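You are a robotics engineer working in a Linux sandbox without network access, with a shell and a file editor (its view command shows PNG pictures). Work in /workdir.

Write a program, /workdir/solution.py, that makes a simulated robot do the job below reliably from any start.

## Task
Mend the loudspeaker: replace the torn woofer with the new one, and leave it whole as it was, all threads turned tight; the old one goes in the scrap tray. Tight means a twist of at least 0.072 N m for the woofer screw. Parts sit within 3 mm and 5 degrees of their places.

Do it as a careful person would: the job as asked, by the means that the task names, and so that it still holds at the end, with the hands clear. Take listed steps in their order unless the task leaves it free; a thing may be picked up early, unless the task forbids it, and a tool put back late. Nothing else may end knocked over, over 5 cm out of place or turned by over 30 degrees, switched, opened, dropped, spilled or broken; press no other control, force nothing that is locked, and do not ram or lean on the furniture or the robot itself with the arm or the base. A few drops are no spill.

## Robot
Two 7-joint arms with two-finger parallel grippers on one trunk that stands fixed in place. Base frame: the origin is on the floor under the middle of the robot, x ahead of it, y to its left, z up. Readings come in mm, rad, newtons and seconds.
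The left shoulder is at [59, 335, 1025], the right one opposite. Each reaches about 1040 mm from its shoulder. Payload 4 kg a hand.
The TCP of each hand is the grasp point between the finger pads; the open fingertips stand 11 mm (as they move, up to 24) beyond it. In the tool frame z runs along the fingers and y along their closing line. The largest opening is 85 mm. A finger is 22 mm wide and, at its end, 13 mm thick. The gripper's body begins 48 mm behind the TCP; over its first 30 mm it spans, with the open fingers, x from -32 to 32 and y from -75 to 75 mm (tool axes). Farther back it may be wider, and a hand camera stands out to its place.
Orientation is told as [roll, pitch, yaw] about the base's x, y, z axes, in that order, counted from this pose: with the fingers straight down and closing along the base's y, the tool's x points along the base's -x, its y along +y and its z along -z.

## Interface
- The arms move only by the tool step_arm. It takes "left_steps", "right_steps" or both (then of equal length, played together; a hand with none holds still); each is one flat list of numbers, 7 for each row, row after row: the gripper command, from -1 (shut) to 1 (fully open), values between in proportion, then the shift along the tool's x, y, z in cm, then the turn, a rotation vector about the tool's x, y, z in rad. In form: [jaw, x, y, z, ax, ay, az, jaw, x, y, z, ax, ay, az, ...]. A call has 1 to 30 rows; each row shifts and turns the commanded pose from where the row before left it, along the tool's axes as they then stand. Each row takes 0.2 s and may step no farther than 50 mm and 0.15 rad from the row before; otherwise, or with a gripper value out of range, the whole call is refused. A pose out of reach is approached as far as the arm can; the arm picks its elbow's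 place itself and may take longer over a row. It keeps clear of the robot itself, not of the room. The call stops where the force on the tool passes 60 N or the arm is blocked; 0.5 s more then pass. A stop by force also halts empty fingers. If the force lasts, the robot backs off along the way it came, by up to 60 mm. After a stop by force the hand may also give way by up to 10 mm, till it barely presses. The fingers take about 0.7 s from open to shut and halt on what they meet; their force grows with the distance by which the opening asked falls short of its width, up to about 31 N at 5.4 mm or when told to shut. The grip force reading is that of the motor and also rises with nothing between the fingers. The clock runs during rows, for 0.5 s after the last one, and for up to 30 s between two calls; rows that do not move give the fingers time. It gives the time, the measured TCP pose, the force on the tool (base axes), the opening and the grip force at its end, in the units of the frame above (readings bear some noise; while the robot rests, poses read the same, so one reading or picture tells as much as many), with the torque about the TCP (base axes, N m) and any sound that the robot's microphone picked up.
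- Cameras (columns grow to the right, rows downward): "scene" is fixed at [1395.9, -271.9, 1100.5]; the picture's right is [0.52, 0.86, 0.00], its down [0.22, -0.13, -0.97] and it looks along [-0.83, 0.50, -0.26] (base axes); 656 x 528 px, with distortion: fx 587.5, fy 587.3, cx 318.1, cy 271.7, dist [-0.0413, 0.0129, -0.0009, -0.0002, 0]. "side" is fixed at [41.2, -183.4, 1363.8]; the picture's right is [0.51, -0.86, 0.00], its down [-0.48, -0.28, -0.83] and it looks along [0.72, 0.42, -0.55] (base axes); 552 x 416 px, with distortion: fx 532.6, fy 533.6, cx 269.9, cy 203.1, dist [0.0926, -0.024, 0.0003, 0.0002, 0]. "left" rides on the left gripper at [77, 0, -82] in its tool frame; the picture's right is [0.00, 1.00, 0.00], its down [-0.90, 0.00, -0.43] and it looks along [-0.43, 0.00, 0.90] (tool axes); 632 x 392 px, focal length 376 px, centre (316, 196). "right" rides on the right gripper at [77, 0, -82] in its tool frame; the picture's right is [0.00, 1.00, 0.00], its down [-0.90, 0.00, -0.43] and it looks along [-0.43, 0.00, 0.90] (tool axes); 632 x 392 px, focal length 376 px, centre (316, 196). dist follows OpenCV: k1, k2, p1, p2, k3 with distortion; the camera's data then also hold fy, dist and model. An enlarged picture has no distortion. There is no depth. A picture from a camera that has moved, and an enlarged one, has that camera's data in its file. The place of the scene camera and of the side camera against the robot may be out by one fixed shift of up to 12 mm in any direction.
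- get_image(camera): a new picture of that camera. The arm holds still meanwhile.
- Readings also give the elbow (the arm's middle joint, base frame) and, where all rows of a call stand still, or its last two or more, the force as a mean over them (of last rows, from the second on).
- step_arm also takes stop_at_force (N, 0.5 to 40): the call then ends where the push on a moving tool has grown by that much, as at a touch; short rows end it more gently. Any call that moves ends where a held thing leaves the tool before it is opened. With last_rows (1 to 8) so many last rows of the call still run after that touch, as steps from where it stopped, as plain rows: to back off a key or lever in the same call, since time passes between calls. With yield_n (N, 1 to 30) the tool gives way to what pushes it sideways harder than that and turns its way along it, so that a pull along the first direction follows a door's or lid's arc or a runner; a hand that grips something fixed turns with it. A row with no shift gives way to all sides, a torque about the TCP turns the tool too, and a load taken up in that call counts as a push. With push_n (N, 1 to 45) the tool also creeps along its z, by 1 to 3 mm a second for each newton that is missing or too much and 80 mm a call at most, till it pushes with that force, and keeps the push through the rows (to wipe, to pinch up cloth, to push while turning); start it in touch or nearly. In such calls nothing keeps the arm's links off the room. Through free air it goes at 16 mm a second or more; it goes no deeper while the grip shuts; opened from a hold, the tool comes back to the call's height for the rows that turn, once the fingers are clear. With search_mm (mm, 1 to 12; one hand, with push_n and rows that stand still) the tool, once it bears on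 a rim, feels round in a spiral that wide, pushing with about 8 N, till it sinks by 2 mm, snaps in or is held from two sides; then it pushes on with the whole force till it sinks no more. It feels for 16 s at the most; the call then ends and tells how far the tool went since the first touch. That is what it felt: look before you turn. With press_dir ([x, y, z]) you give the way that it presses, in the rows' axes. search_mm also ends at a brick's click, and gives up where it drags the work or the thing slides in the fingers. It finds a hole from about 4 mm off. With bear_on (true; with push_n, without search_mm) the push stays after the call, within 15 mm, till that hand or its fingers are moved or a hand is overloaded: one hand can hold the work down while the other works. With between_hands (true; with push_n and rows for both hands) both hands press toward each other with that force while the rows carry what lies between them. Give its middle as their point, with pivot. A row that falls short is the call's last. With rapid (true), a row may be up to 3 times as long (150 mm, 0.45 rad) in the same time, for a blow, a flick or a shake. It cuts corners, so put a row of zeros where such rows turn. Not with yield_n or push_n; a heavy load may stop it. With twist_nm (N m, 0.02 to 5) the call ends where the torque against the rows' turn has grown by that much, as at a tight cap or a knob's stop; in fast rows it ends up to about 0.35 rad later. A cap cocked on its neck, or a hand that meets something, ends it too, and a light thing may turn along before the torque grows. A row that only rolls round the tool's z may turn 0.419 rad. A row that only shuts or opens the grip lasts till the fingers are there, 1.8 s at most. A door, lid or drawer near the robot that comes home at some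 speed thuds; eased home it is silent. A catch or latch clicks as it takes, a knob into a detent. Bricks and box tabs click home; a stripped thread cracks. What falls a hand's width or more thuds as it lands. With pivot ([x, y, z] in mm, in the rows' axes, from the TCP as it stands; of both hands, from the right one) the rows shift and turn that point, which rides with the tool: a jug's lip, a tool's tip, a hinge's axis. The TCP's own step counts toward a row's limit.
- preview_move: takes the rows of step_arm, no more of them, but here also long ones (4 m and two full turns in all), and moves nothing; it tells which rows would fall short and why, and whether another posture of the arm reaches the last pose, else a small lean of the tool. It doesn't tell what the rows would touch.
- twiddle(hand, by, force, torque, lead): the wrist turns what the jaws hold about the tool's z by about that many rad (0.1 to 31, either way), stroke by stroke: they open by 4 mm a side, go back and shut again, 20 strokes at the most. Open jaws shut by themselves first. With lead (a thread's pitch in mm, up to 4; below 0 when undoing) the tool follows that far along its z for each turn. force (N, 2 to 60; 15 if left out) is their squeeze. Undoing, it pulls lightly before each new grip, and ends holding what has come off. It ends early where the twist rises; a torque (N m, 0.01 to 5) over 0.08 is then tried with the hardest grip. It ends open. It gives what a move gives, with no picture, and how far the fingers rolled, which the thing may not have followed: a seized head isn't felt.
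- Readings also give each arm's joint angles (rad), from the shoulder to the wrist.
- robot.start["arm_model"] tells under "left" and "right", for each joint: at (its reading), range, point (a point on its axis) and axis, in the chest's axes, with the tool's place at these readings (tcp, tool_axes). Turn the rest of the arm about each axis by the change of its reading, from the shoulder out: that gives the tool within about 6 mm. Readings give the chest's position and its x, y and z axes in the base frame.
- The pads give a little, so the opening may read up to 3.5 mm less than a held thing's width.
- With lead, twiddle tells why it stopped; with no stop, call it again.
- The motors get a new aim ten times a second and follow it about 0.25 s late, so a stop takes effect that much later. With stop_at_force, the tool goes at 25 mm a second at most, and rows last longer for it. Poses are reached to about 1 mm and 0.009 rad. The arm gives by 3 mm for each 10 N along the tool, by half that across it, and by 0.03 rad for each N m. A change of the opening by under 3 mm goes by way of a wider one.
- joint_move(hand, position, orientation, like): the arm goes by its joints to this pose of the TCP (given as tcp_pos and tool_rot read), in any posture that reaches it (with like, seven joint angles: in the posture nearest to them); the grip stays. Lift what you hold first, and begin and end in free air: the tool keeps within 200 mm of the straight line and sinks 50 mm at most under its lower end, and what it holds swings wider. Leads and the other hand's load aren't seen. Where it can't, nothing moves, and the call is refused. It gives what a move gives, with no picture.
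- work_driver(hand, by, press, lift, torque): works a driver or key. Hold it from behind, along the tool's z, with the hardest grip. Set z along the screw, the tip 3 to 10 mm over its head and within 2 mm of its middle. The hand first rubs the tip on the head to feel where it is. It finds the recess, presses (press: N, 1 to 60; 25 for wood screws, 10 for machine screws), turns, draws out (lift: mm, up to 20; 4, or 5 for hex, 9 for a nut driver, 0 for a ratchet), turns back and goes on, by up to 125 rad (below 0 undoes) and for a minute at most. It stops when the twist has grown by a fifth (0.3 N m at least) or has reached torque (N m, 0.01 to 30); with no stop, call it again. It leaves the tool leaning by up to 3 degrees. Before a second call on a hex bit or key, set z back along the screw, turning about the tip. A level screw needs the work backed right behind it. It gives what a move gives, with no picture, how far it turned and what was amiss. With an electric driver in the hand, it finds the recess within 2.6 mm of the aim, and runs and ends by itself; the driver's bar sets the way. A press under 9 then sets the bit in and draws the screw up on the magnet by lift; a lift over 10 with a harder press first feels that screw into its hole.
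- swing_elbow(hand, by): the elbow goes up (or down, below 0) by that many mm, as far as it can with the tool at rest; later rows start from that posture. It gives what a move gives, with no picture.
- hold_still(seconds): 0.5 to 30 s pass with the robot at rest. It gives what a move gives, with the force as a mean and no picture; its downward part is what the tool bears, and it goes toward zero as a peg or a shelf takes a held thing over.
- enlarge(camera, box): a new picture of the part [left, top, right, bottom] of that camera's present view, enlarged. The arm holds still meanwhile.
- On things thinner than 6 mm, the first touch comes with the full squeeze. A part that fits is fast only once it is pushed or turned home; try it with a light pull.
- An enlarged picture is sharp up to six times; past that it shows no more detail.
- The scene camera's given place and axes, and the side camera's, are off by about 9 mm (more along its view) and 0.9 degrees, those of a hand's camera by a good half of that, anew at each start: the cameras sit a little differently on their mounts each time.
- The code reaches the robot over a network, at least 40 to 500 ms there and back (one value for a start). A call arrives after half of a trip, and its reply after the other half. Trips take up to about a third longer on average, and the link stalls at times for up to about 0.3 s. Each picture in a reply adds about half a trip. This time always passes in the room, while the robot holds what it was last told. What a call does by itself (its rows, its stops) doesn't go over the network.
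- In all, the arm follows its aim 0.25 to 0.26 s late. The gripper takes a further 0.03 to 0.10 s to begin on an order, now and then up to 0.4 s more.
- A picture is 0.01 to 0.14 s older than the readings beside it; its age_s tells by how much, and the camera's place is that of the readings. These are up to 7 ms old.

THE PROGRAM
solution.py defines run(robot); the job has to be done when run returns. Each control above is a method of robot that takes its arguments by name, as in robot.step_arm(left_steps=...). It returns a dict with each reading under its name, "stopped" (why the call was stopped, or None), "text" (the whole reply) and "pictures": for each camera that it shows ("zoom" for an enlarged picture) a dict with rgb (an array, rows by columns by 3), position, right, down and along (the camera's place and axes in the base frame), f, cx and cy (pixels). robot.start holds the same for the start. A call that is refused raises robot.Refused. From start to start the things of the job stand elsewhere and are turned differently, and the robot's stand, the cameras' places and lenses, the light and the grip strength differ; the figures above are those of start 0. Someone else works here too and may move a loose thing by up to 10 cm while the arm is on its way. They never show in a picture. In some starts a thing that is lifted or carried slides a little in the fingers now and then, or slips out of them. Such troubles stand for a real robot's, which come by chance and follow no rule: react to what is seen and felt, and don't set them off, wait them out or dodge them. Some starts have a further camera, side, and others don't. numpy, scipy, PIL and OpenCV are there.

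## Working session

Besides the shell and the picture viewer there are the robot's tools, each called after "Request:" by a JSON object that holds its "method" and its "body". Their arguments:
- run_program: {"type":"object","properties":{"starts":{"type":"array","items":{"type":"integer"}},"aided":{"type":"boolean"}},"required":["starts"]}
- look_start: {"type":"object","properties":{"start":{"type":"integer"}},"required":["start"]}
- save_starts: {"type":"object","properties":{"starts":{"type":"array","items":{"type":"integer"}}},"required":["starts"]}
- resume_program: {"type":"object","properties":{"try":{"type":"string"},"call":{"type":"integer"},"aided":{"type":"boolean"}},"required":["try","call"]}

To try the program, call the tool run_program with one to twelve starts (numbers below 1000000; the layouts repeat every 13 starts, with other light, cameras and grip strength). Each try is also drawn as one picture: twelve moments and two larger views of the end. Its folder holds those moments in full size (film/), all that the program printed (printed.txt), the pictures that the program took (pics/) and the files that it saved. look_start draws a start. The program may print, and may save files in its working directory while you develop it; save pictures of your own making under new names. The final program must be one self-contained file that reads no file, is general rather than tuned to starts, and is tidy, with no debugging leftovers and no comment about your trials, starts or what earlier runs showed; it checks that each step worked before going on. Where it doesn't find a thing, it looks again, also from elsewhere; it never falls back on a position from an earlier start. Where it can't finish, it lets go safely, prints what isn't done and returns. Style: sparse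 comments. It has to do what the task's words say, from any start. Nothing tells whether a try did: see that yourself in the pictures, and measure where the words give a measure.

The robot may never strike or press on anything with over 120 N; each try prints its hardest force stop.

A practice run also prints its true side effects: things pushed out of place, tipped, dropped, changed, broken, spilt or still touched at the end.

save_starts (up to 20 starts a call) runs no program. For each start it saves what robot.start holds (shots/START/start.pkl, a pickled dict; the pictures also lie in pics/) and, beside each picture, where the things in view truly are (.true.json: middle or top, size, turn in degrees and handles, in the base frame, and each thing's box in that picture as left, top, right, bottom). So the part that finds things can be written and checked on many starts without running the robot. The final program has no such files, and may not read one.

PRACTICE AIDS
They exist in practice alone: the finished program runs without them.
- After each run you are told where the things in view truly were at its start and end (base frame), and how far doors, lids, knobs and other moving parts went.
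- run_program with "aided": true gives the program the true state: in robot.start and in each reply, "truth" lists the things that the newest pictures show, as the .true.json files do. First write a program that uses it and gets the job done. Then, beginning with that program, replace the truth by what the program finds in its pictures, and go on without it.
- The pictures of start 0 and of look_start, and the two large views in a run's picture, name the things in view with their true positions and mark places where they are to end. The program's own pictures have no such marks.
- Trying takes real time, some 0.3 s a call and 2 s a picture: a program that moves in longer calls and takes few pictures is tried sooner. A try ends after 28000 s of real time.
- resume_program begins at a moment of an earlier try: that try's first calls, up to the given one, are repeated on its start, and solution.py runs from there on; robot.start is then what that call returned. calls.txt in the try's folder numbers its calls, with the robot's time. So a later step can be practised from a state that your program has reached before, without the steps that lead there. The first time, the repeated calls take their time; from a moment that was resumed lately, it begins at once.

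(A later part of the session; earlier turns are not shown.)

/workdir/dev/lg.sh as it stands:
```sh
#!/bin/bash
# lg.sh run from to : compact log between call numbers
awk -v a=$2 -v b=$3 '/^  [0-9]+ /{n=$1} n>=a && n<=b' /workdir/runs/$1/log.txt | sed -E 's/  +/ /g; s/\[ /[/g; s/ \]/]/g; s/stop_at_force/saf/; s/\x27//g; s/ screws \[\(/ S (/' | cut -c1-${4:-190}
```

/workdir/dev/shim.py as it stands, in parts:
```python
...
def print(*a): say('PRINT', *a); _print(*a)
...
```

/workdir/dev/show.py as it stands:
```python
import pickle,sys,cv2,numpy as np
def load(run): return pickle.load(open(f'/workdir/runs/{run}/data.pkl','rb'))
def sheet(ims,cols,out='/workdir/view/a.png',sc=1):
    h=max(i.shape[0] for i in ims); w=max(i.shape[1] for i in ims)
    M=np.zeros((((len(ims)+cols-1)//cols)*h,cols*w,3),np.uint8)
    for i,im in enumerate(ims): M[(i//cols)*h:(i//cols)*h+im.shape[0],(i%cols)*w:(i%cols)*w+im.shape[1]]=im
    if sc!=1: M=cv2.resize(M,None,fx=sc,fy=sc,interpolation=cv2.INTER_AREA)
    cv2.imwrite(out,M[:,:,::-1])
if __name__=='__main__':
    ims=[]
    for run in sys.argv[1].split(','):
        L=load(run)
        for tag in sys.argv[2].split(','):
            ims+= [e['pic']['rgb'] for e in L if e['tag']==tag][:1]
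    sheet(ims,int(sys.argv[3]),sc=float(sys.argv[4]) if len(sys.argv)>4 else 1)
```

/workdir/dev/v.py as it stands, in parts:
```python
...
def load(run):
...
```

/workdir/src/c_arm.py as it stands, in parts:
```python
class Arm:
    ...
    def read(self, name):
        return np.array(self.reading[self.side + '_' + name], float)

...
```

```bash
cd /workdir && python dev/slides.py 025 | cut -c1-520; for s in 33 36 29; do echo == $s; dev/lg.sh 025_start$s 0 999 175 | grep -v "put miss\|get_image\|enlarge" | tail -12; done; echo == 37;  dev/lg.sh 025_start37 0 999 | grep "search TRAY"
```

```text
025_start29 | take [ 83.5 1. 188.8] 44:undo [-3. -0.4 3.8] M187:fit_new_woofer/lift_woofer new woofer [-10. -57. 0.] !!200 ['stopped in row 1 (left hand): the held thing left the tool; the com
025_start33 | take [ 83.9 2. 188.8] 61:undo [ 2.8 -0.3 -1.6] 92:stow_driver [ 2.1 -0.5 -1.4]
025_start34 | take [ 83.9 0.4 189.5] 43:undo [-4.4 -0.5 4.5] S146 [-0.9 -0.16] true ( ([ 0.14, 0.39, -0.41]), 0) S177 [0.86 0.9 ] true ( ([0.3 , 0.51, 1.18]), 0) W225 [ 1. -1. -0.6] tilt [1.18 1.61] W277 [-1. 1.1 0.7] tilt [-0.42 -1.18] S352 [1.44 0.01] true ( ([ 1.08, -0.13, 0.58]), 0) | take [ 84. 3.8 188.3]
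025_start35 | take [ 83.8 2.2 189.5] | take [ 84.7 4.1 189.3] 345:tighten [ 1.6 -0. -1.1]
025_start36 | take [ 83.5 1.8 188.6] 42:undo [-6. -1.5 8.2] 87:stow_driver [-11.5 -0.6 15.9]
025_start37 | take [ 84.2 0.4 189.1]
025_start38 | take [ 84.3 1.5 189. ] W200 [ 1. -0.9 -0.5] tilt [1.05 2.15] W244 [-1.1 1. 0.6] tilt [-1.13 -1.55] W247 [ 1.4 -1.2 -0.9] tilt [1.08 2.91] W298 [-1.4 1.3 0.9] tilt [-0.56 -2.41] W301 [ 1.3 -1.1 -1. ] tilt [0.71 2.45] W351 [-0.7 0.9 1.1] tilt [-5.93 -2.25] W355 [ 1.1 -0.8 -0.7] tilt [1.28 2.14]
025_start44 | take [ 83.7 0.6 189.4] 80:undo [-0.8 0. 2.7] 87:undo [ 2.1 0.1 -1.2] S119 [-0.7 -0.36] true ( ([ 0.4 , -0.38, -0.74]), 1) | take [ 81.8 -3.2 190.4] 357:tighten [ 1.8 0.8 -1. ] 367:tighten [-3.4 1.5 9.5]
== 33
 180 294 scrap_old_woofer/lift_woofer l 8 [616.5 74.6 927.8] F [0.1 0.9 0.1] Tz 0.0 w 34.2 
# settle CONE [624.97 71.4 871.25] 355.2 sup 0.67
 182 295 scrap_old_woofer/lift_woofer l 2 [616. 75.3 916.9] F [-0.7 -0.3 0.1] Tz -0.01 w 34.2 
 183 297 scrap_old_woofer/lift_woofer l 6 {saf: 4} [615.7 76.4 894.8] F [-0.3 0. 0.5] Tz -0.02 w 34.2 
 184 298 scrap_old_woofer/lift_woofer l 2 [615.7 76.2 892.9] F [0.7 0.2 0.1] Tz 0.0 w 34.2 
 185 300 scrap_old_woofer/lift_woofer l 4 [615.8 75.9 892.] F [-1. 0.5 0.6] Tz 0.03 w 19.4 
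 186 301 scrap_old_woofer/lift_woofer l 5 {saf: 14} [615.4 75.5 903.8] F [0.3 0. -4.3] Tz -0.05 w 19.4 
 187 303 scrap_old_woofer/lift_woofer l 6 [616.7 76.6 954.] F [-0.2 -0.1 -3.5] Tz 0.03 w 19.4 
 188 306 scrap_old_woofer/carry l 10 [808.4 84.4 975.6] F [-0.6 -0.8 -5.5] Tz 0.0 w 19.4 
 189 307 scrap_old_woofer l 5 [809.1 83.8 885.] F [-0.7 0.5 -4.5] Tz -0.02 w 19.4 
# free WOOFER [818.16 80.35 865.73] sup 0.36
PRINT not done: the woofer is not in the hand as it should be
== 36
# search SCREW_HEAD [595.8 16.97 879.99] 0.0 sup 1.00
# head [-0.5 0.25] true (array([-0.31, 0.28, 0.01]), 0)
 138 212 park_screw/pick_screw l 2 [595.3 17.5 908.6] F [-0.3 -0.8 0.1] Tz 0.0 w 23.8 
 139 213 park_screw/pick_screw l 4 {saf: 3} [595.4 17.2 901.3] F [-1. -0.1 0.1] Tz 0.0 w 23.8 
 140 214 park_screw/pick_screw l 2 [595.8 17. 899.] F [0.6 0.2 1.1] Tz 0.02 w 23.8 
 141 215 park_screw/pick_screw l 2 [595.8 17. 899.2] F [0.1 -0.5 0.1] Tz 0.01 w 23.8 
 142 216 park_screw/pick_screw l 2 [595.6 17.2 898.2] F [0.3 0. 0.1] Tz -0.03 w 23.8 
 143 218 park_screw/pick_screw l 4 [595.5 16.9 898.2] F [-0.5 -0.8 0.] Tz 0.01 w 9.1 
 144 219 park_screw/pick_screw l 5 {saf: 6} [595.6 17.2 898.2] F [0. -0.6 -0.5] Tz 0.01 w 9.1 !! [TOUCH]
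 145 220 park_screw/pick_screw/release_screw l 4 [595.5 17.1 898.2] F [-0.2 1.6 0.2] Tz 0.03 w 23.9 
 146 222 park_screw/pick_screw/release_screw l 3 [595.8 17.4 911.9] F [1.1 -0.6 0.1] Tz 0.01 w 23.9 
PRINT not done: a screw could not be picked up
== 29
 190 357 fit_new_woofer/lift_woofer l 11 [487.5 7.1 909.3] F [0.1 -0.2 0.5] Tz 0.01 w 34.3 
# settle WOOFER [492.9 7.55 791.13] 30.8 sup 0.90
 192 359 fit_new_woofer/lift_woofer l 6 [487. 7.4 834.8] F [0.9 0.2 -0.8] Tz -0.02 w 34.3 
 193 361 fit_new_woofer/lift_woofer l 6 {saf: 4} [487.3 7.3 815.1] F [-0.3 -0.3 0.3] Tz 0.02 w 34.3 
 194 363 fit_new_woofer/lift_woofer l 2 [487.4 7.3 814.2] F [0.1 0.3 -1.] Tz 0.01 w 34.3 
 195 364 fit_new_woofer/lift_woofer l 2 [487.4 7.3 814.3] F [-0.5 0.8 -0.2] Tz -0.03 w 34.3 
 196 365 fit_new_woofer/lift_woofer l 2 [487.1 6.3 814.3] F [0.3 0.5 -0.2] Tz 0.0 w 34.3 
 197 367 fit_new_woofer/lift_woofer l 4 [487.1 6.5 814.4] F [-0.3 1.6 0.] Tz -0.02 w 19.7 
 198 369 fit_new_woofer/lift_woofer l 5 {saf: 14} [487.9 6.3 826.4] F [0. 0.5 -3.8] Tz 0.01 w 19.7 
 199 371 fit_new_woofer/lift_woofer l 6 [488. 6.7 877.2] F [-0.5 0.1 0.3] Tz 0.03 w 0.0 
 200 372 fit_new_woofer/carry l 15 [487.8 6.9 877.1] F [-0.6 0.4 0.4] Tz 0.0 w 0.0 !! [stopped in row 1 (left hand): the held thing left the tool; the commanded pose is now th
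PRINT not done: the hand lost what it held
== 37
# search TRAY [936.7 29.44 770.29] 6.0 sup 0.34
# search TRAY [858.19 -118.06 770.29] 13.0 sup 0.26
# search TRAY [940.25 29.68 770.29] 6.3 sup 0.36
# search TRAY [832.53 24.28 770.29] 0.1 sup 0.45
# search TRAY [904.44 27.15 770.29] 6.2 sup 0.34
# search TRAY [834.63 20.97 770.29] 0.2 sup 0.30
# search TRAY [833.73 23.18 770.29] -0.5 sup 0.27
```

```bash
cd /workdir && F='put miss|get_image|enlarge|# *settle|# *free'; echo == 36; dev/lg.sh 025_start36 42 52 150 | grep -vE "$F"; echo == 35; dev/lg.sh 025_start35 322 361 150 | grep -E "tighten l|tip"; echo == 38;  dev/lg.sh 025_start38 196 222 150 | grep -vE "put miss|get_image|feed l 2|free"
```

```text
== 36
# cabinet [641.54 -15.19 869.99] 10.06 sup 0.70 err [0.59 -0.8 -0.01] 10.0 S ([-38.9, -38.6, -3.0], 0), ([-39.2, 39.7, -3.0], 0), ([39.4, -38.3, -3.0]
# driver [77.67 0.28 196.91] [-0.36 -0. -0.93] err [0.33 0. -0.47]
 43 67 undo/seat_bit l 7 [601. 18.1 1099.] F [0.3 -0.1 -3.5] Tz 0.0 w 42.0 
# driver [77.63 0.24 196.94] [-0.36 -0. -0.93] err [0.17 0.13 -0.41]
 45 68 undo/seat_bit l 2 [597.1 15.9 1090.9] F [0.2 0.3 -3.6] Tz 0.01 w 42.0 
 46 69 undo/seat_bit l 2 [598. 15.6 1090.4] F [-0.2 0.1 -2.7] Tz 0.01 w 42.0 
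 47 71 undo/seat_bit l 7 {push_n: 3} [598.2 15.9 1084.6] F [0.5 0.1 2.9] Tz 0.01 w 42.0 
# tip [0.11 0.6 2.93]
 48 75 undo l 20 {push_n: 13} [598.2 15.6 1088.] F [-0.7 1.1 9.9] Tz -0.03 w 42.0 
# tip [1.11 0.19 6.33]
 49 77 undo l 6 {push_n: 13} [598.2 15.9 1088.] F [-0.5 1.8 9.] Tz -0.02 w 42.0 
# tip [0.72 0.33 6.33]
 50 79 undo/draw_bit l 7 [598.6 15.6 1110.5] F [-0.4 -0.2 -3.5] Tz -0.02 w 42.0 
 51 81 undo/seat_bit/find_cabinet l 7 [558.1 -117. 1126.7] F [0.2 0.4 -2.7] Tz 0.01 w 42.0 
# cabinet [641.76 -15.36 869.99] 10.05 sup 0.70 err [0.81 -0.96 -0.01] 10.0 S ([-39.1, -38.4, -3.0], 0), ([-39.4, 39.8, 2.0], 0), ([39.2, -38.1, -3.0]
# driver [78.47 0.52 196.78] [-0.36 -0. -0.93] err [0.19 -0.06 -0.08]
== 35
# tip [1.13 0.29 5.95]
 331 594 tighten l 8 {push_n: 12} [669.9 143.4 1082.1] F [1.1 -0.6 6.7] Tz 0.01 w 41.8 
# tip [0.57 0.77 4.45]
 332 599 tighten l 30 {push_n: 10, twist_nm: 0.13} [669.3 143.3 1079.6] F [-0.5 0.8 1.2] Tz 0.02 w 41.8 !! [TWIST stopped in row 22 ]
# tip [1.4 0.99 1.97]
 333 602 tighten l 9 {push_n: 4, twist_nm: 0.11} [669.7 145.1 1079.7] F [0.7 -0.1 1.] Tz -0.02 w 41.8 
# tip [1.35 1.24 2.06]
 334 605 tighten l 9 {push_n: 4, twist_nm: 0.11} [671.1 145.6 1079.9] F [0. -0.2 2.8] Tz 0.01 w 41.8 
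# tip [1.35 0.99 2.25]
# tip [-0.23 -1.08 4.34]
 342 618 tighten l 30 {push_n: 10, twist_nm: 0.13} [671.8 144.5 1079.4] F [0.3 0.5 0.2] Tz -0.02 w 41.8 !! [TWIST stopped in row 7 (]
# tip [3.39 1.21 1.85]
# tip [-0.05 0.74 3.4]
 350 631 tighten l 30 {push_n: 10, twist_nm: 0.13} [670.7 144.4 1079.4] F [0.3 1.2 -0.7] Tz 0.01 w 41.8 !! [TWIST stopped in row 6 (]
# tip [2.13 1.13 2.11]
 351 633 tighten l 9 {push_n: 4, twist_nm: 0.11} [670.2 144.2 1079.5] F [0.5 0.5 0.2] Tz 0.0 w 41.8 
# tip [2.38 1.06 2.22]
 352 636 tighten l 9 {push_n: 4, twist_nm: 0.11} [670.4 144.2 1079.5] F [1.3 -0.6 0.1] Tz -0.01 w 41.8 
# tip [2.58 0.98 2.22]
# tip [0.1 0.56 3.33]
 360 649 tighten l 30 {push_n: 10, twist_nm: 0.13} [670.7 144.8 1078.] F [1.5 0.7 -3.7] Tz 0.06 w 41.8 !! [TWIST stopped in row 7 (]
# tip [2.34 1.73 0.94]
== 38
 196 321 fit_new_woofer/carry l 16 [638.1 188.1 976.9] F [0.4 -0.1 -4.4] Tz -0.01 w 19.7 
# woofer [-0.8 -0.08 23.74] moved [-0.2 -0.06 -0.02] tilt [-0.72 0.1] err [0.38 -0.52 -1.06] 0 yaw -4.5 175.0
# settle BOX [642.23 185.9 869.79] 354.9 sup 0.52
 198 323 fit_new_woofer l 3 [638.1 186.7 950.] F [-0.2 -0.1 -3.4] Tz 0.01 w 19.7 
 199 326 fit_new_woofer l 13 {saf: 3} [637.6 186.7 904.9] F [0. 0.6 -4.3] Tz 0.03 w 19.7 
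# woofer [0.15 -0.96 23.27] moved [0.95 -0.87 -0.47] tilt [1.05 2.15] err [1.69 0.64 -0.52] 1 yaw -5.1 175.0
 202 329 fit_new_woofer/feed l 6 {saf: 3} [636.3 186.2 895.9] F [2.3 0.1 -3.9] Tz 0.0 w 19.7 !! [TOUCH]
 208 335 fit_new_woofer/feed l 6 {saf: 3} [637. 186.1 897.1] F [-0.5 2.2 -3.4] Tz -0.18 w 19.7 !! [TOUCH]
 212 340 fit_new_woofer/feed l 7 {saf: 3} [636.7 186.5 897.2] F [-0.1 0.7 -4.6] Tz 0.03 w 19.7 !! [TOUCH]
 215 343 fit_new_woofer/feed l 7 {saf: 3} [634.8 185.8 897.6] F [-0.9 0.4 -1.7] Tz -0.03 w 19.7 !! [TOUCH]
 221 349 fit_new_woofer/feed l 8 {saf: 3} [636.5 185.4 897.9] F [-0.4 0.8 -2.] Tz -0.03 w 19.7 !! [TOUCH]
```

```bash
cd /workdir && cat > /tmp/a.py <<'E'
exec(open('/workdir/dev/v.py').read())
ims=[]
e=load('025_start33')[-1]; ims.append(e['pic']['rgb'])
L=load('025_start38'); by={e['n']:e for e in L}; ims+=[by[n]['pic']['rgb'] for n in (200,244)]
im=cv2.imread(sorted(glob.glob('/workdir/runs/025_start29/film/*.png'))[-1])[:,:,::-1]; print(im.shape)
ims.append(cv2.resize(im,(632,int(632*im.shape[0]/im.shape[1])))[:392])
sheet(ims,2,sc=0.9)
E
python /tmp/a.py
```

```text
(400, 640, 3)
```

View /workdir/view/a.png

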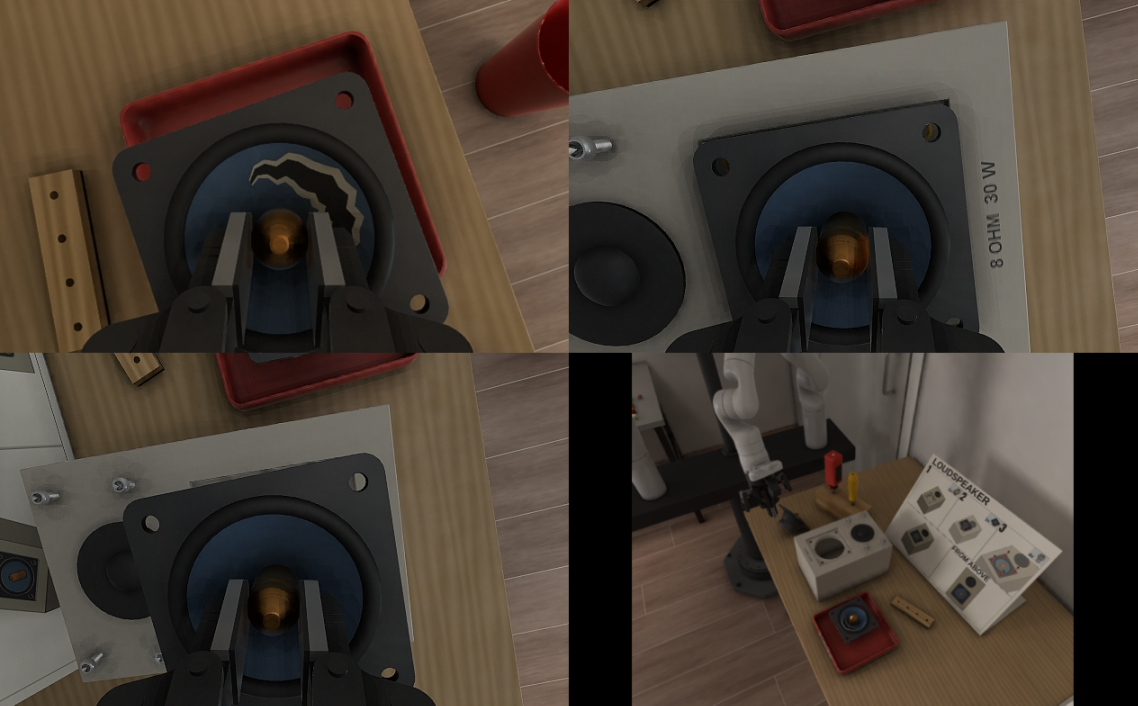

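```bash
cd /workdir; wc -l src/*.py; cat src/a_geo.py src/b_vis.py
```

```text
   94 src/a_geo.py
  172 src/b_vis.py
   98 src/c_arm.py
  561 src/d_job.py
  925 total
"""Replace the loudspeaker's torn woofer, using the left hand and its camera; the right hand flips the driver's bar."""
import cv2
import numpy as np
from scipy.optimize import least_squares
from scipy.spatial.transform import Rotation

X, Y, UP = np.eye(3)
FLIP = np.diag([-1.0, 1.0, -1.0])
SHOULDER = np.array([60.0, 335.0, 1025.0])
DEG = np.pi / 180
CAMERA_AT = np.array([76.9, 0.0, -81.6])
CAMERA_AXES = np.array([[0, 1, 0], [-0.90259, 0, -0.43051], [-0.43051, 0, 0.90259]]).T
FINGERTIPS = np.array([0.0, 0.0, 22.0])

# Sizes of the parts in mm. The cabinet's own frame lies on its upper face, in the middle of the woofer.
CABINET_HEIGHT, WOOFER_HEIGHT, BLOCK_HEIGHT, TRAY_HEIGHT, TRAY_FLOOR, HOLE_DEPTH = 130, 51, 70, 30, 4, 64
DRIVER_LENGTH, DRIVER_GRIP, BAR_HEIGHT, SCREW_LENGTH = 220.25, 207, 102, 16
FLANGE, TIGHT_HEAD, LOOSE_HEAD = 1, 5, 10
PROOF_TWIST = 0.11
CORNERS = [(-39, 39), (39, -39), (39, 39), (-39, -39)]
PARKING = {(-39, 39): (-55, 136), (39, 39): (55, 136), (39, -39): (55, 86), (-39, -39): (-55, 86)}


class Trouble(Exception):
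    pass


class Slipped(Trouble):
    pass


def rot(vector):
    return Rotation.from_rotvec(vector).as_matrix()


def rotvec(R):
    return Rotation.from_matrix(R).as_rotvec()


def heading(angle):
    return np.array([np.cos(angle), np.sin(angle), 0.0])


def level(point, z):
    return np.array([point[0], point[1], z], float)


def apart(a, b):
    return np.hypot(a[0] - b[0], a[1] - b[1])


def wrap(angle, period=2 * np.pi):
    return (angle + period / 2) % period - period / 2


def radial(point):
    return np.arctan2(point[1] - SHOULDER[1], point[0] - SHOULDER[0])


def attitude(yaw, lean=0.0, toward=None):
    """Fingers down and turned by yaw, then swung by lean toward a heading (the yaw itself if none)."""
    swing = np.cross(heading(yaw if toward is None else toward), UP)
    return rot(lean * swing) @ rot(yaw * UP) @ FLIP


def yaw_and_swing(R, lowest):
    axis = np.cross(-UP, R[:, 2])
    size = np.linalg.norm(axis)
    swing = axis / max(size, 1e-9) * np.arctan2(size, -R[2, 2])
    Q = rot(-swing) @ R @ FLIP
    return (np.arctan2(Q[1, 0], Q[0, 0]) - lowest) % (2 * np.pi) + lowest, swing


def around(step, count):
    """No offset first, then rings of offsets."""
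    rings = [step * ring * heading(k * np.pi / (2 * ring) + k % 2 * np.pi * (ring == 2))
             for ring in (1, 2) for k in range(4 * ring)]
    return ([np.zeros(3)] + rings)[:count]


class Place:
    """Where a level thing stands: a point of it and its turn about the vertical."""

    def __init__(self, origin, yaw, support=0.0):
        self.origin, self.yaw, self.support = np.array(origin, float), yaw, support
        self.R = rot(yaw * UP)

    def at(self, x=0.0, y=0.0, z=0.0):
        return self.origin + self.R @ [x, y, z]

    def local(self, point):
        return self.R.T @ (point - self.origin)


# An outline has one row for each edge point: its place, the direction across the edge, the direction
# along it, and the mix of red, green and blue that rises across it.
LIGHT = np.array([1.0, 1.0, 1.0]) / 3
WARM = np.array([1.0, 0.0, -1.0])
RED = np.array([1.0, -1.0, 0.0])


def polygon(corners, rise, step, inset=0.0, normal=UP):
    """Sides of a polygon that runs anticlockwise about normal; rise grows outward."""
    rows = []
    corners = np.array(corners, float)
    for a, b in zip(corners, np.roll(corners, -1, 0)):
        length = np.linalg.norm(b - a)
        along = (b - a) / length
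        count = max(2, round((length - 2 * inset) / step))
        for s in inset + (np.arange(count) + 0.5) / count * (length - 2 * inset):
            rows.append([*(a + s * along), *np.cross(along, normal), *along, *rise])
    return np.array(rows)


def rectangle(width, depth, rise, step, inset=0.0, middle=(0, 0, 0)):
    corners = np.array([[1, 1, 0], [-1, 1, 0], [-1, -1, 0], [1, -1, 0]]) * [width / 2, depth / 2, 0]
    return polygon(corners + middle, rise, step, inset)


def circle(radius, rise, count, middle=(0, 0, 0)):
    turns = np.arange(count) * 2 * np.pi / count
    return np.array([[*(middle + radius * heading(a)), *heading(a), *heading(a + np.pi / 2), *rise] for a in turns])


def plus(reach, half, rise, z=0.0):
    arm = np.array([[reach, -half, z], [reach, half, z], [half, half, z]])
    return polygon(np.vstack([arm @ rot(k * np.pi / 2 * UP).T for k in range(4)]), rise, 0.7, 0.6)


CROSS = plus(5, 1.12, -Y)
DRIVER = np.vstack([polygon([[21.1, -13, 126], [21.1, 13, 126], [21.1, 13, 190], [21.1, -13, 190]], X, 1, 1.5, X),
                    plus(5, 1.12, -Y, DRIVER_LENGTH)])
BLOCK_HOLE = circle(5.5, LIGHT, 24)
SCREW_HEAD = circle(2.85, LIGHT, 32)
CONE = circle(34.15, WARM, 72)
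WOOFER = np.vstack([CONE, rectangle(97.8, 97.8, X + WARM / 2, 3, 9)])
BOX = np.vstack([circle(33.3, LIGHT, 60, (0, 102, 1.5)), rectangle(150, 230, WARM, 6, 3, (0, 40, 0))])
CABINET = np.vstack([BOX, rectangle(100, 100, LIGHT, 5, 8, (0, 0, 0.5))])
OPEN_CABINET = np.vstack([BOX] + [circle(4, -WARM, 16, (x, y, -3)) for x, y in CORNERS])
TRAY = rectangle(170, 170, -RED, 6, 15)


class View:
    """A picture of the left hand's camera. mount: its shift and turn in its own axes, and a fixed shift."""

    def __init__(self, picture, mount):
        self.picture = picture
        axes = Rotation.from_matrix(np.array([picture[k] for k in ('right', 'down', 'along')]).T).as_matrix()
        told = picture['position'] + mount[6:]
        self.eye, self.axes = told + axes @ mount[:3], axes @ rot(mount[3:6])
        self.tool_axes = axes @ CAMERA_AXES.T
        self.tcp = told - self.tool_axes @ CAMERA_AT
        self.f = picture['f']
        self.centre = np.array([picture['cx'], picture['cy']]) - 0.5
        self.rgb = cv2.GaussianBlur(np.float32(picture['rgb']), (0, 0), 0.8)

    def pixel(self, points):
        v = (points - self.eye) @ self.axes
        return self.centre + self.f * v[..., :2] / np.maximum(v[..., 2:], 1.0)

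    def in_hand(self, origin, R):
        return self.tool_axes.T @ (origin - self.tcp), self.tool_axes.T @ R

    def in_room(self, origin, R):
        return self.tcp + self.tool_axes @ origin, self.tool_axes @ R

    def onto(self, pixel, z):
        ray = self.axes @ [*((pixel - self.centre) / self.f), 1.0]
        return self.eye + ray * (z - self.eye[2]) / ray[2]

    def sample(self, pixels):
        pixels = np.float32(np.clip(pixels, -9, 9999))
        return cv2.remap(self.rgb, pixels[..., 0], pixels[..., 1], cv2.INTER_LINEAR, borderValue=(np.nan,) * 3)

    def from_above(self, middle, reach, grain):
        """The level plane through middle as a map: rows run along y, columns along x."""
        steps = np.arange(-round(reach / grain), round(reach / grain) + 1) * grain
        points = middle + steps[None, :, None] * X + steps[:, None, None] * Y
        return self.sample(self.pixel(points)), points

    def edges(self, points, along, across, rise, reach):
        """For each point, the strongest edge within reach (mm): its pixel, its normal and its contrast."""
        at = self.pixel(points)
        tangent = self.pixel(points + 0.1 * along) - at
        normal = tangent[:, ::-1] * [1, -1] / np.linalg.norm(tangent, axis=1, keepdims=True)
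        scale = np.sum((self.pixel(points + 0.1 * across) - at) * normal, 1) * 10
        normal *= np.sign(scale)[:, None]
        half = int(np.clip(2 * reach * np.median(abs(scale)), 4, 120)) + 3
        steps = np.arange(-half, half + 1) / 2
        rgb = self.sample(at[:, None] + steps[None, :, None] * normal[:, None])
        seen = ~np.isnan(rgb).any((1, 2))
        rgb = np.nan_to_num(rgb)
        profile = np.einsum('nmc,nc->nm', rgb, rise)
        slope = profile[:, 4:] - profile[:, :-4]
        rows, best = np.arange(len(at)), slope[:, 1:-1].argmax(1) + 1
        a, b, c = (slope[rows, best + k] for k in (-1, 0, 1))
        offset = steps[best + 2] + np.clip((a - c) / np.minimum(a - 2 * b + c, -1e-6), -1, 1) / 4
        contrast = b / (rgb[rows, best + 2].mean(1) + 15) * (seen & (b >= a) & (b >= c))
        return at + offset[:, None] * normal, normal, contrast, abs(scale)

    def fit(self, outline, pose, guess, reaches, stiffness=0.0):
        """Adjust the numbers that pose() takes till the outline lies on edges; also gives the share that does."""
        guess = np.array(guess, float)
        numbers = guess
        for reach in reaches:
            origin, R = pose(numbers)
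            found, normal, contrast, scale = self.edges(
                origin + outline[:, :3] @ R.T, outline[:, 6:9] @ R.T, outline[:, 3:6] @ R.T, outline[:, 9:], reach)
            weight = np.clip(contrast / 0.08 - 0.5, 0, 1)
            slack = max(0.4, reach * np.median(scale) / 4)

            def misses(numbers):
                origin, R = pose(numbers)
                return np.sum((self.pixel(origin + outline[:, :3] @ R.T) - found) * normal, 1)

            numbers = least_squares(lambda n: np.append(weight * misses(n), (stiffness + 1e-3) * (n - guess)),
                                    numbers, loss='cauchy', f_scale=slack, x_scale='jac', max_nfev=15).x
        return numbers, np.mean((weight > 0.5) * (abs(misses(numbers)) < np.maximum(0.8, 0.4 * scale)))

    def settle(self, outline, place, reaches=(3, 1.5, 1)):
        """Shift a level outline onto the edges, and turn it too unless it is round."""
        turns = float(np.ptp(np.linalg.norm(outline[:, :2], axis=1)) > 0.1)

        def pose(n):
            return place.origin + level(n, 0), rot((place.yaw + turns * n[2]) * UP)

        numbers, support = self.fit(outline, pose, np.zeros(3), reaches)
        return Place(pose(numbers)[0], place.yaw + turns * numbers[2], support)

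    def settle_free(self, outline, origin, R, reaches, stiffness):
        """As settle, for a thing that may also be tilted, higher or lower."""
        middle = outline[:, :3].mean(0)

        def pose(n):
            turned = R @ rot(n[3:] / 100)
            return origin + R @ (middle + n[:3]) - turned @ middle, turned

        numbers, support = self.fit(outline, pose, np.zeros(6), reaches, stiffness)
        return *pose(numbers), support

    def search(self, outline, middle, reach, yaws, grain):
        """The place within reach of middle, at its height, where the outline fits best."""
        size = int(np.abs(outline[:, :3]).max() * 1.5 / grain) + 2
        rgb, points = self.from_above(middle, reach + size * grain, grain)
        rgb = cv2.GaussianBlur(rgb, (0, 0), 1.0)
        rises, kind = np.unique(outline[:, 9:], axis=0, return_inverse=True)
        fields = []
        for rise in rises:
            slope = np.dstack(np.gradient(rgb @ rise)[::-1])
            slope /= np.linalg.norm(slope, axis=2, keepdims=True) + 0.04 * (rgb.mean(2, keepdims=True) + 15)
            fields.append(np.float32(np.nan_to_num(slope)))
        best = []
        for yaw in yaws:
            R = rot(yaw * UP)
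            cells = np.int32(np.round((outline[:, :3] @ R.T)[:, :2] / grain)) + size
            score = 0
            for k, field in enumerate(fields):
                stencil, mine = np.zeros((2 * size + 1, 2 * size + 1, 2), np.float32), kind.ravel() == k
                np.add.at(stencil, (cells[mine, 1], cells[mine, 0]), (outline[mine, 3:6] @ R.T)[:, :2])
                score = score + cv2.matchTemplate(field, stencil, cv2.TM_CCORR)
            _, top, _, (column, row) = cv2.minMaxLoc(score)
            best.append((top, yaw, points[row + size, column + size]))
        _, yaw, origin = max(best, key=lambda b: b[0])
        return self.settle(outline, Place(origin, yaw), (2 * grain, grain, min(grain, 1.0)))
```

```bash
cd /workdir; cat src/c_arm.py; cat dev/shim.py dev/build.sh dev/lg.sh dev/sub.py dev/v.py
```

```text
class Arm:
    def __init__(self, robot, side, lowest_yaw):
        self.robot, self.side, self.lowest_yaw = robot, side, lowest_yaw
        self.reading, self.jaw = robot.start, 1.0
        self.aim = self.pose()

    def read(self, name):
        return np.array(self.reading[self.side + '_' + name], float)

    def pose(self):
        return self.read('tcp_pos'), Rotation.from_euler('xyz', self.read('tool_rot')).as_matrix() @ FLIP

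    def at(self, point):
        position, R = self.pose()
        return position + R @ point

    def rows(self, way, step, turn):
        (position, R), rows = self.aim, []
        for goal, Q in way:
            Q = R if Q is None else Q
            (yaw, swing), (new_yaw, new_swing) = (yaw_and_swing(M, self.lowest_yaw) for M in (R, Q))
            angle = abs(new_yaw - yaw) + np.linalg.norm(new_swing - swing)
            count = int(np.ceil(max(1, np.linalg.norm(goal - position) / step, angle / turn)))
            for t in np.arange(1, count + 1) / count:
                N = rot(swing + t * (new_swing - swing)) @ rot((yaw + t * (new_yaw - yaw)) * UP) @ FLIP
                rows.append([self.jaw, *(R.T @ (goal - position) / count / 10), *rotvec(R.T @ N)])
                R = N
            position = np.array(goal, float)
        self.aim = position, R
        return rows

    def play(self, way=(), step=40, turn=0.14, rest=1, **options):
        """Run through the poses of way; tells why the arm stopped early, if it did."""
        rows = self.rows(way, step, turn) + [[self.jaw, 0, 0, 0, 0, 0, 0]] * rest
        for first in range(0, len(rows), 30):
            steps = [float(v) for row in rows[first:first + 30] for v in row]
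            self.reading = self.robot.step_arm(**{self.side + '_steps': steps}, **options)
            stopped = self.reading['stopped'] or ('out of reach' if 'out of reach' in self.reading['text'] else None)
            if stopped:
                self.aim = self.pose()
                if 'left the tool' in stopped:
                    raise Slipped('the hand lost what it held')
                return stopped
        return None

    def go(self, *way, step=40, trust=0.3, slack=15):
        goal = way[-1][0], next((R for _, R in way[::-1] if R is not None), self.aim[1])
        stopped = self.play(way, step)
        if stopped == 'out of reach':
            stopped = self.play([goal], step)
        position, R = self.pose()
        miss, tilt = position - goal[0], rotvec(R @ goal[1].T)
        if stopped and (stopped != 'out of reach' or np.linalg.norm(miss) > slack):
            raise Trouble(f'the {self.side} arm did not get there: {stopped}')
        if stopped or np.linalg.norm(miss) > 2.5 or np.linalg.norm(tilt) > 0.015:
            trust = 1.0
        self.aim = goal[0] + trust * miss, rot(trust * tilt) @ goal[1]

    def put(self, point, target, R, within=0.5, tries=4):
        for _ in range(tries):
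            self.go((target - R @ point, R), step=15, trust=0.5)
            miss = self.at(point) - target
            if np.hypot(*miss[:2]) < within and abs(miss[2]) < 2 * within:
                return

    def feel(self, shift, force, step):
        """Shift till something is touched; tells whether it was."""
        return bool(self.play([(self.aim[0] + shift, None)], step, stop_at_force=force))

    def rise(self, by, step=15):
        self.go((self.aim[0] + by * UP, None), step=step)

    def above(self, point, z):
        """The waypoint straight up that brings point to the height z, unless it is higher already."""
        position, R = self.aim
        return position + max(0.0, z - (position + R @ point)[2]) * UP, None

    def set_jaw(self, width):
        self.jaw = width / 42.5 - 1

    def grip(self, width, rest=4):
        self.set_jaw(width)
        self.play(rest=rest)
        return self.read('width')

    def press(self, force, way=(), **options):
        stopped = self.play(way, push_n=force, press_dir=[float(v) for v in self.pose()[1].T @ -UP], **options)
        self.aim = self.pose()[0], self.aim[1]
        return stopped

    def twist(self, point, angle, turn, force, torque):
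        """Press down and turn about the vertical through point; tells whether that torque came up."""
        position, R = self.aim
        turned = rot(angle * UP) @ R
        way = [(position + R @ point - turned @ point, turned)]
        return 'torque' in (self.press(force, way, turn=turn, rest=0, twist_nm=torque) or '')




# ---------------------------------------------------------------- debug shim
import sys, pickle, time, traceback
np.set_printoptions(suppress=True, precision=2, linewidth=220)
_T = {}; _S = []; _N = [0, 0.0]; _JOB = []
def say(*a):
    with open('log.txt', 'a') as f: f.write(' '.join(str(v) for v in a) + '\n')
def _stack():
    f = sys._getframe(1); names = []
    while f:
        n = f.f_code.co_name
        if hasattr(Job, n) and not n.startswith('_') and n not in ('mend', 'picture', 'enlarged', 'travel'): names.append(n)
        f = f.f_back
    return '/'.join(names[::-1])
def _learn(rep):
    sc = [t for t in rep.get('truth') or [] if t['name'] == 'woofer screw']
    if 'truth' in rep: _S[:] = sc
    for t in rep.get('truth') or []:
        o = _T.get(t['name']); j = _JOB[0] if _JOB else None
        if o and 'centre' in t and t['name'] in ('spare loudspeaker', 'tool block', 'scrap tray', 'cross screwdriver', 'leaflet', 'screw stand', 'new woofer', 'torn woofer', 'electric cross screwdriver') and 'centre' in o:
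            d = np.array(t['centre']) - o['centre']; held = j and j.holding and j.holding in t['name'] and t['name'] != 'cross screwdriver'
            if (np.linalg.norm(d) > 1.5 or abs(t['tilt'] - o['tilt']) > 2) and not held and 'woofer' + 'x' not in t['name']: say('#MOVED', t['name'], t['centre'], d, t['yaw'], 'tilt', t['tilt'], 'since', o['n'])
        _T[t['name']] = dict(t, n=_N[0])
class Spy:
    def __init__(s, robot): s.r = robot; s.start = robot.start; s.Refused = robot.Refused; s.last = robot.start; _learn(robot.start)
    def __getattr__(s, name):
        def call(**kw):
            rep = getattr(s.r, name)(**kw); _N[0] += 1; _learn(rep); tag = _stack()
            if 'left_tcp_pos' in rep:
                s.last = rep; _N[1] = rep['clock']; side = 'right' if 'right_steps' in kw else 'left'
                m = [l[:150] for l in rep['text'].split('\n') if l and not l.startswith(('left_', 'right_', 'chest', 'clock', 'truth')) and 'allow a turn' not in l]
                m = ['TOUCH' if 'changed by as much' in l else 'TWIST ' + l[:18] if 'torque grew' in l else l for l in m]
                o = {k: v for k, v in kw.items() if not k.endswith('_steps') and k != 'press_dir'}
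                say(' ', _N[0], '%.0f' % rep['clock'], tag, side[0], len(kw.get(side + '_steps', [])) // 7, o or '', np.array(rep[side + '_tcp_pos']), 'F', np.array(rep[side + '_force']), 'Tz', rep[side + '_torque'][2], 'w', rep[side + '_width'], '!! ' + str(m) if m else '')
            else:
                j = _JOB[0]; pic = list(rep['pictures'].values())[0]; pic = dict(pic, rgb=cv2.imencode('.png', pic['rgb'])[1])
                with open('data.pkl', 'ab') as f:
                    pickle.dump(dict(n=_N[0], tag=tag, kind=name, pic=pic, truth=rep.get('truth'), mount=j.mount, table=j.table, cabinet=j.cabinet and (j.cabinet.origin, j.cabinet.yaw), read={k: v for k, v in s.last.items() if k.startswith(('left_', 'right_'))}), f)
                say(' ', _N[0], name, tag)
            return rep
        return call
def _wrap(cls, name, after):
    inner = getattr(cls, name)
    def outer(s, *a, **k):
        r = inner(s, *a, **k)
        try: after(s, r, *a, **k)
        except Exception as e: say('shim', name, repr(e))
        return r
    setattr(cls, name, outer)
def _name(o): return next((k for k, v in globals().items() if v is o), '?')
def _cab(j, r, *a, **k):
    t = _T['spare loudspeaker']; c = Place(level(t['centre'], 870), t['yaw'] * DEG).at(0, -40)
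    say('# cabinet', j.cabinet.origin, '%.2f' % (j.cabinet.yaw / DEG), 'sup %.2f' % j.cabinet.support, 'err', j.cabinet.origin - c, t['yaw'], 'screws', [((j.cabinet.R.T @ (s['centre'] - j.cabinet.origin)).round(1).tolist(), s['tilt']) for s in _S])
def _drv(j, r, view):
    t = _T.get('electric cross screwdriver shaft'); tip = view.in_room(j.tip, j.driver_axes)[0]
    say('# driver', j.tip, j.driver_axes[:, 2], 'err', tip - t['pivot'] if t and t['n'] == _N[0] else None)
def _wfr(j, r, view, held):
    o, R = view.in_room(*r)
    t = min((_T[n] for n in ('new woofer', 'torn woofer') if n in _T), key=lambda t: np.linalg.norm(t['centre'] - o))
    say('# woofer', r[0], 'moved', r[0] - held[0], 'tilt', R[:2, 2] / DEG, 'err', o - t['centre'] - 18 * UP, t['tilt'], 'yaw %.1f' % (np.arctan2(R[1, 0], R[0, 0]) / DEG), t['yaw'])
def _press(a, r, *x, **k):
    j = _JOB[0]; tip = a.at(j.tip); c = j.cabinet; q = c.R.T @ (tip - c.origin); q[:2] -= 39 * np.sign(q[:2]); say('#    tip', q)
def _put(a, r, point, target, *x, **k): say('#    put miss', a.at(point) - target)
_wrap(Job, 'find_cabinet', _cab); _wrap(Job, 'measure_driver', _drv); _wrap(Job, 'measure_woofer', _wfr); _wrap(Arm, 'press', _press); _wrap(Arm, 'put', _put)
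_wrap(Job, 'calibrate', lambda j, r: say('# mount', j.mount * [1, 1, 1, 1e3, 1e3, 1e3, 1, 1, 1], 'table %.2f' % j.table, j.dock.origin, j.dock.yaw / DEG))
_wrap(Job, 'feed', lambda j, r, point, goal, *a: say('# feed', r, j.hand.at(point) - goal))
_wrap(Job, 'take_driver', lambda j, r: say('# dock', j.dock.origin, j.dock.yaw / DEG))
_wrap(View, 'search', lambda v, r, o, *a: say('# search', _name(o), r.origin, '%.1f' % (r.yaw / DEG), 'sup %.2f' % r.support))
_wrap(View, 'settle', lambda v, r, o, *a: say('#    settle', _name(o), r.origin, '%.1f' % (r.yaw / DEG), 'sup %.2f' % r.support) if sys._getframe(2).f_code.co_name != 'search' else None)
_wrap(View, 'settle_free', lambda v, r, o, *a: say('#    free', _name(o), r[0], 'sup %.2f' % r[2]))
def _head(j, r, head, *a):
    t = min(_S, key=lambda t: np.linalg.norm(t['centre'] - head)) if _S else None
    say('# head', None if r is None else (r - head)[:2], 'true', t and (t['centre'] - head + 8 * UP, t['tilt']))
_wrap(Job, 'see_head', _head)
_wrap(Job, '__init__', lambda j, r, *a: _JOB.insert(0, j))
_run = run
_print = print
def print(*a): say('PRINT', *a); _print(*a)
def run(robot):
    try: _run(Spy(robot))
    except Exception: say(traceback.format_exc()); raise
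#!/bin/bash
cd /workdir
cat src/[a-z]_*.py > solution.py
[ "$1" = debug ] && cat dev/shim.py >> solution.py
[ -n "$2" ] && cat "$2" >> solution.py
python -c "import runpy; runpy.run_path('solution.py')" && wc -l solution.py
#!/bin/bash
# lg.sh run from to : compact log between call numbers
awk -v a=$2 -v b=$3 '/^  [0-9]+ /{n=$1} n>=a && n<=b' /workdir/runs/$1/log.txt | sed -E 's/  +/ /g; s/\[ /[/g; s/ \]/]/g; s/stop_at_force/saf/; s/\x27//g; s/ screws \[\(/ S (/' | cut -c1-${4:-190}
def sub(f,a,b):
    f='/workdir/src/'+f+'.py'; s=open(f).read(); assert s.count(a)==1,(a,s.count(a)); open(f,'w').write(s.replace(a,b))
import sys,pickle,glob,time; sys.path.insert(0,'/workdir/dev')
from show import load,sheet
for f in sorted(glob.glob('/workdir/src/[a-c]_*.py')): exec(open(f).read())
np.set_printoptions(suppress=True,precision=2,linewidth=200)
R16=['016_start%d'%i for i in (13,14,15,16,17,18,19,20,21,22,24)]
def tr(e,name):
    for t in e['truth'] or []:
        if t['name']==name: return t
def toolpose(e,side='left'):
    r=e['read']; return np.array(r[side+'_tcp_pos']),Rotation.from_euler('xyz',r[side+'_tool_rot']).as_matrix()@FLIP
def tags(L,*t): return [e for e in L if e['tag'] in t]
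def flat(v,place,reach,grain):
    s=np.arange(-round(reach/grain),round(reach/grain)+1)*grain
    P=place.origin+s[None,:,None]*place.R[:,0]+s[::-1,None,None]*place.R[:,1]
    return np.uint8(np.nan_to_num(v.sample(v.pixel(P))))
def draw(v,outline,origin,R,col=(0,255,0),im=None,k=1):
    if im is None: im=cv2.resize(np.array(v.picture['rgb']),None,fx=k,fy=k,interpolation=cv2.INTER_CUBIC)
    for p in v.pixel(origin+outline[:,:3]@R.T):
        q=(p+0.5)*k-0.5
        if abs(q).max()<5000: cv2.circle(im,(int(round(q[0]*8)),int(round(q[1]*8))),6,col,-1,cv2.LINE_AA,3)
    return im
MT=pickle.load(open('/workdir/dev/mounts.pkl','rb'))
def vw(run,e): return View(e['pic'],e['mount'] if 'mount' in e else np.r_[MT[run][:6],0,0,0] if run in MT else np.zeros(9))
def tplace(e,name,z):
    t=tr(e,name); return Place(level(t.get('centre',t.get('top')),z),t['yaw']*DEG)
def grid(im,reach,grain,step):
    im=im.copy(); n=round(reach/grain)
    for s in np.arange(-(reach//step)*step,reach+1e-6,step):
        k=int(round(s/grain))+n
        im[k,::6]=(0,255,0); im[::6,k]=(0,255,0)
    return im
def dpose(e):
    s=tr(e,'electric cross screwdriver shaft'); d=tr(e,'electric cross screwdriver')
    if not s or not d: return None
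    tip=np.array(s['pivot']); z=np.array(d['centre'])-tip; z/=np.linalg.norm(z); x=heading(d['yaw']*DEG); x-=z*(x@z); x/=np.linalg.norm(x)
    return tip,np.array([x,np.cross(z,x),z]).T
def moved(o,d): o=o.copy(); o[:,:3]+=d; return o

def load(run):
    out=[]
    with open(f'/workdir/runs/{run}/data.pkl','rb') as f:
        while True:
            try: e=pickle.load(f)
            except EOFError: break
            if isinstance(e,list): return e
            e['pic']['rgb']=cv2.imdecode(e['pic']['rgb'],1); out.append(e)
    return out
```

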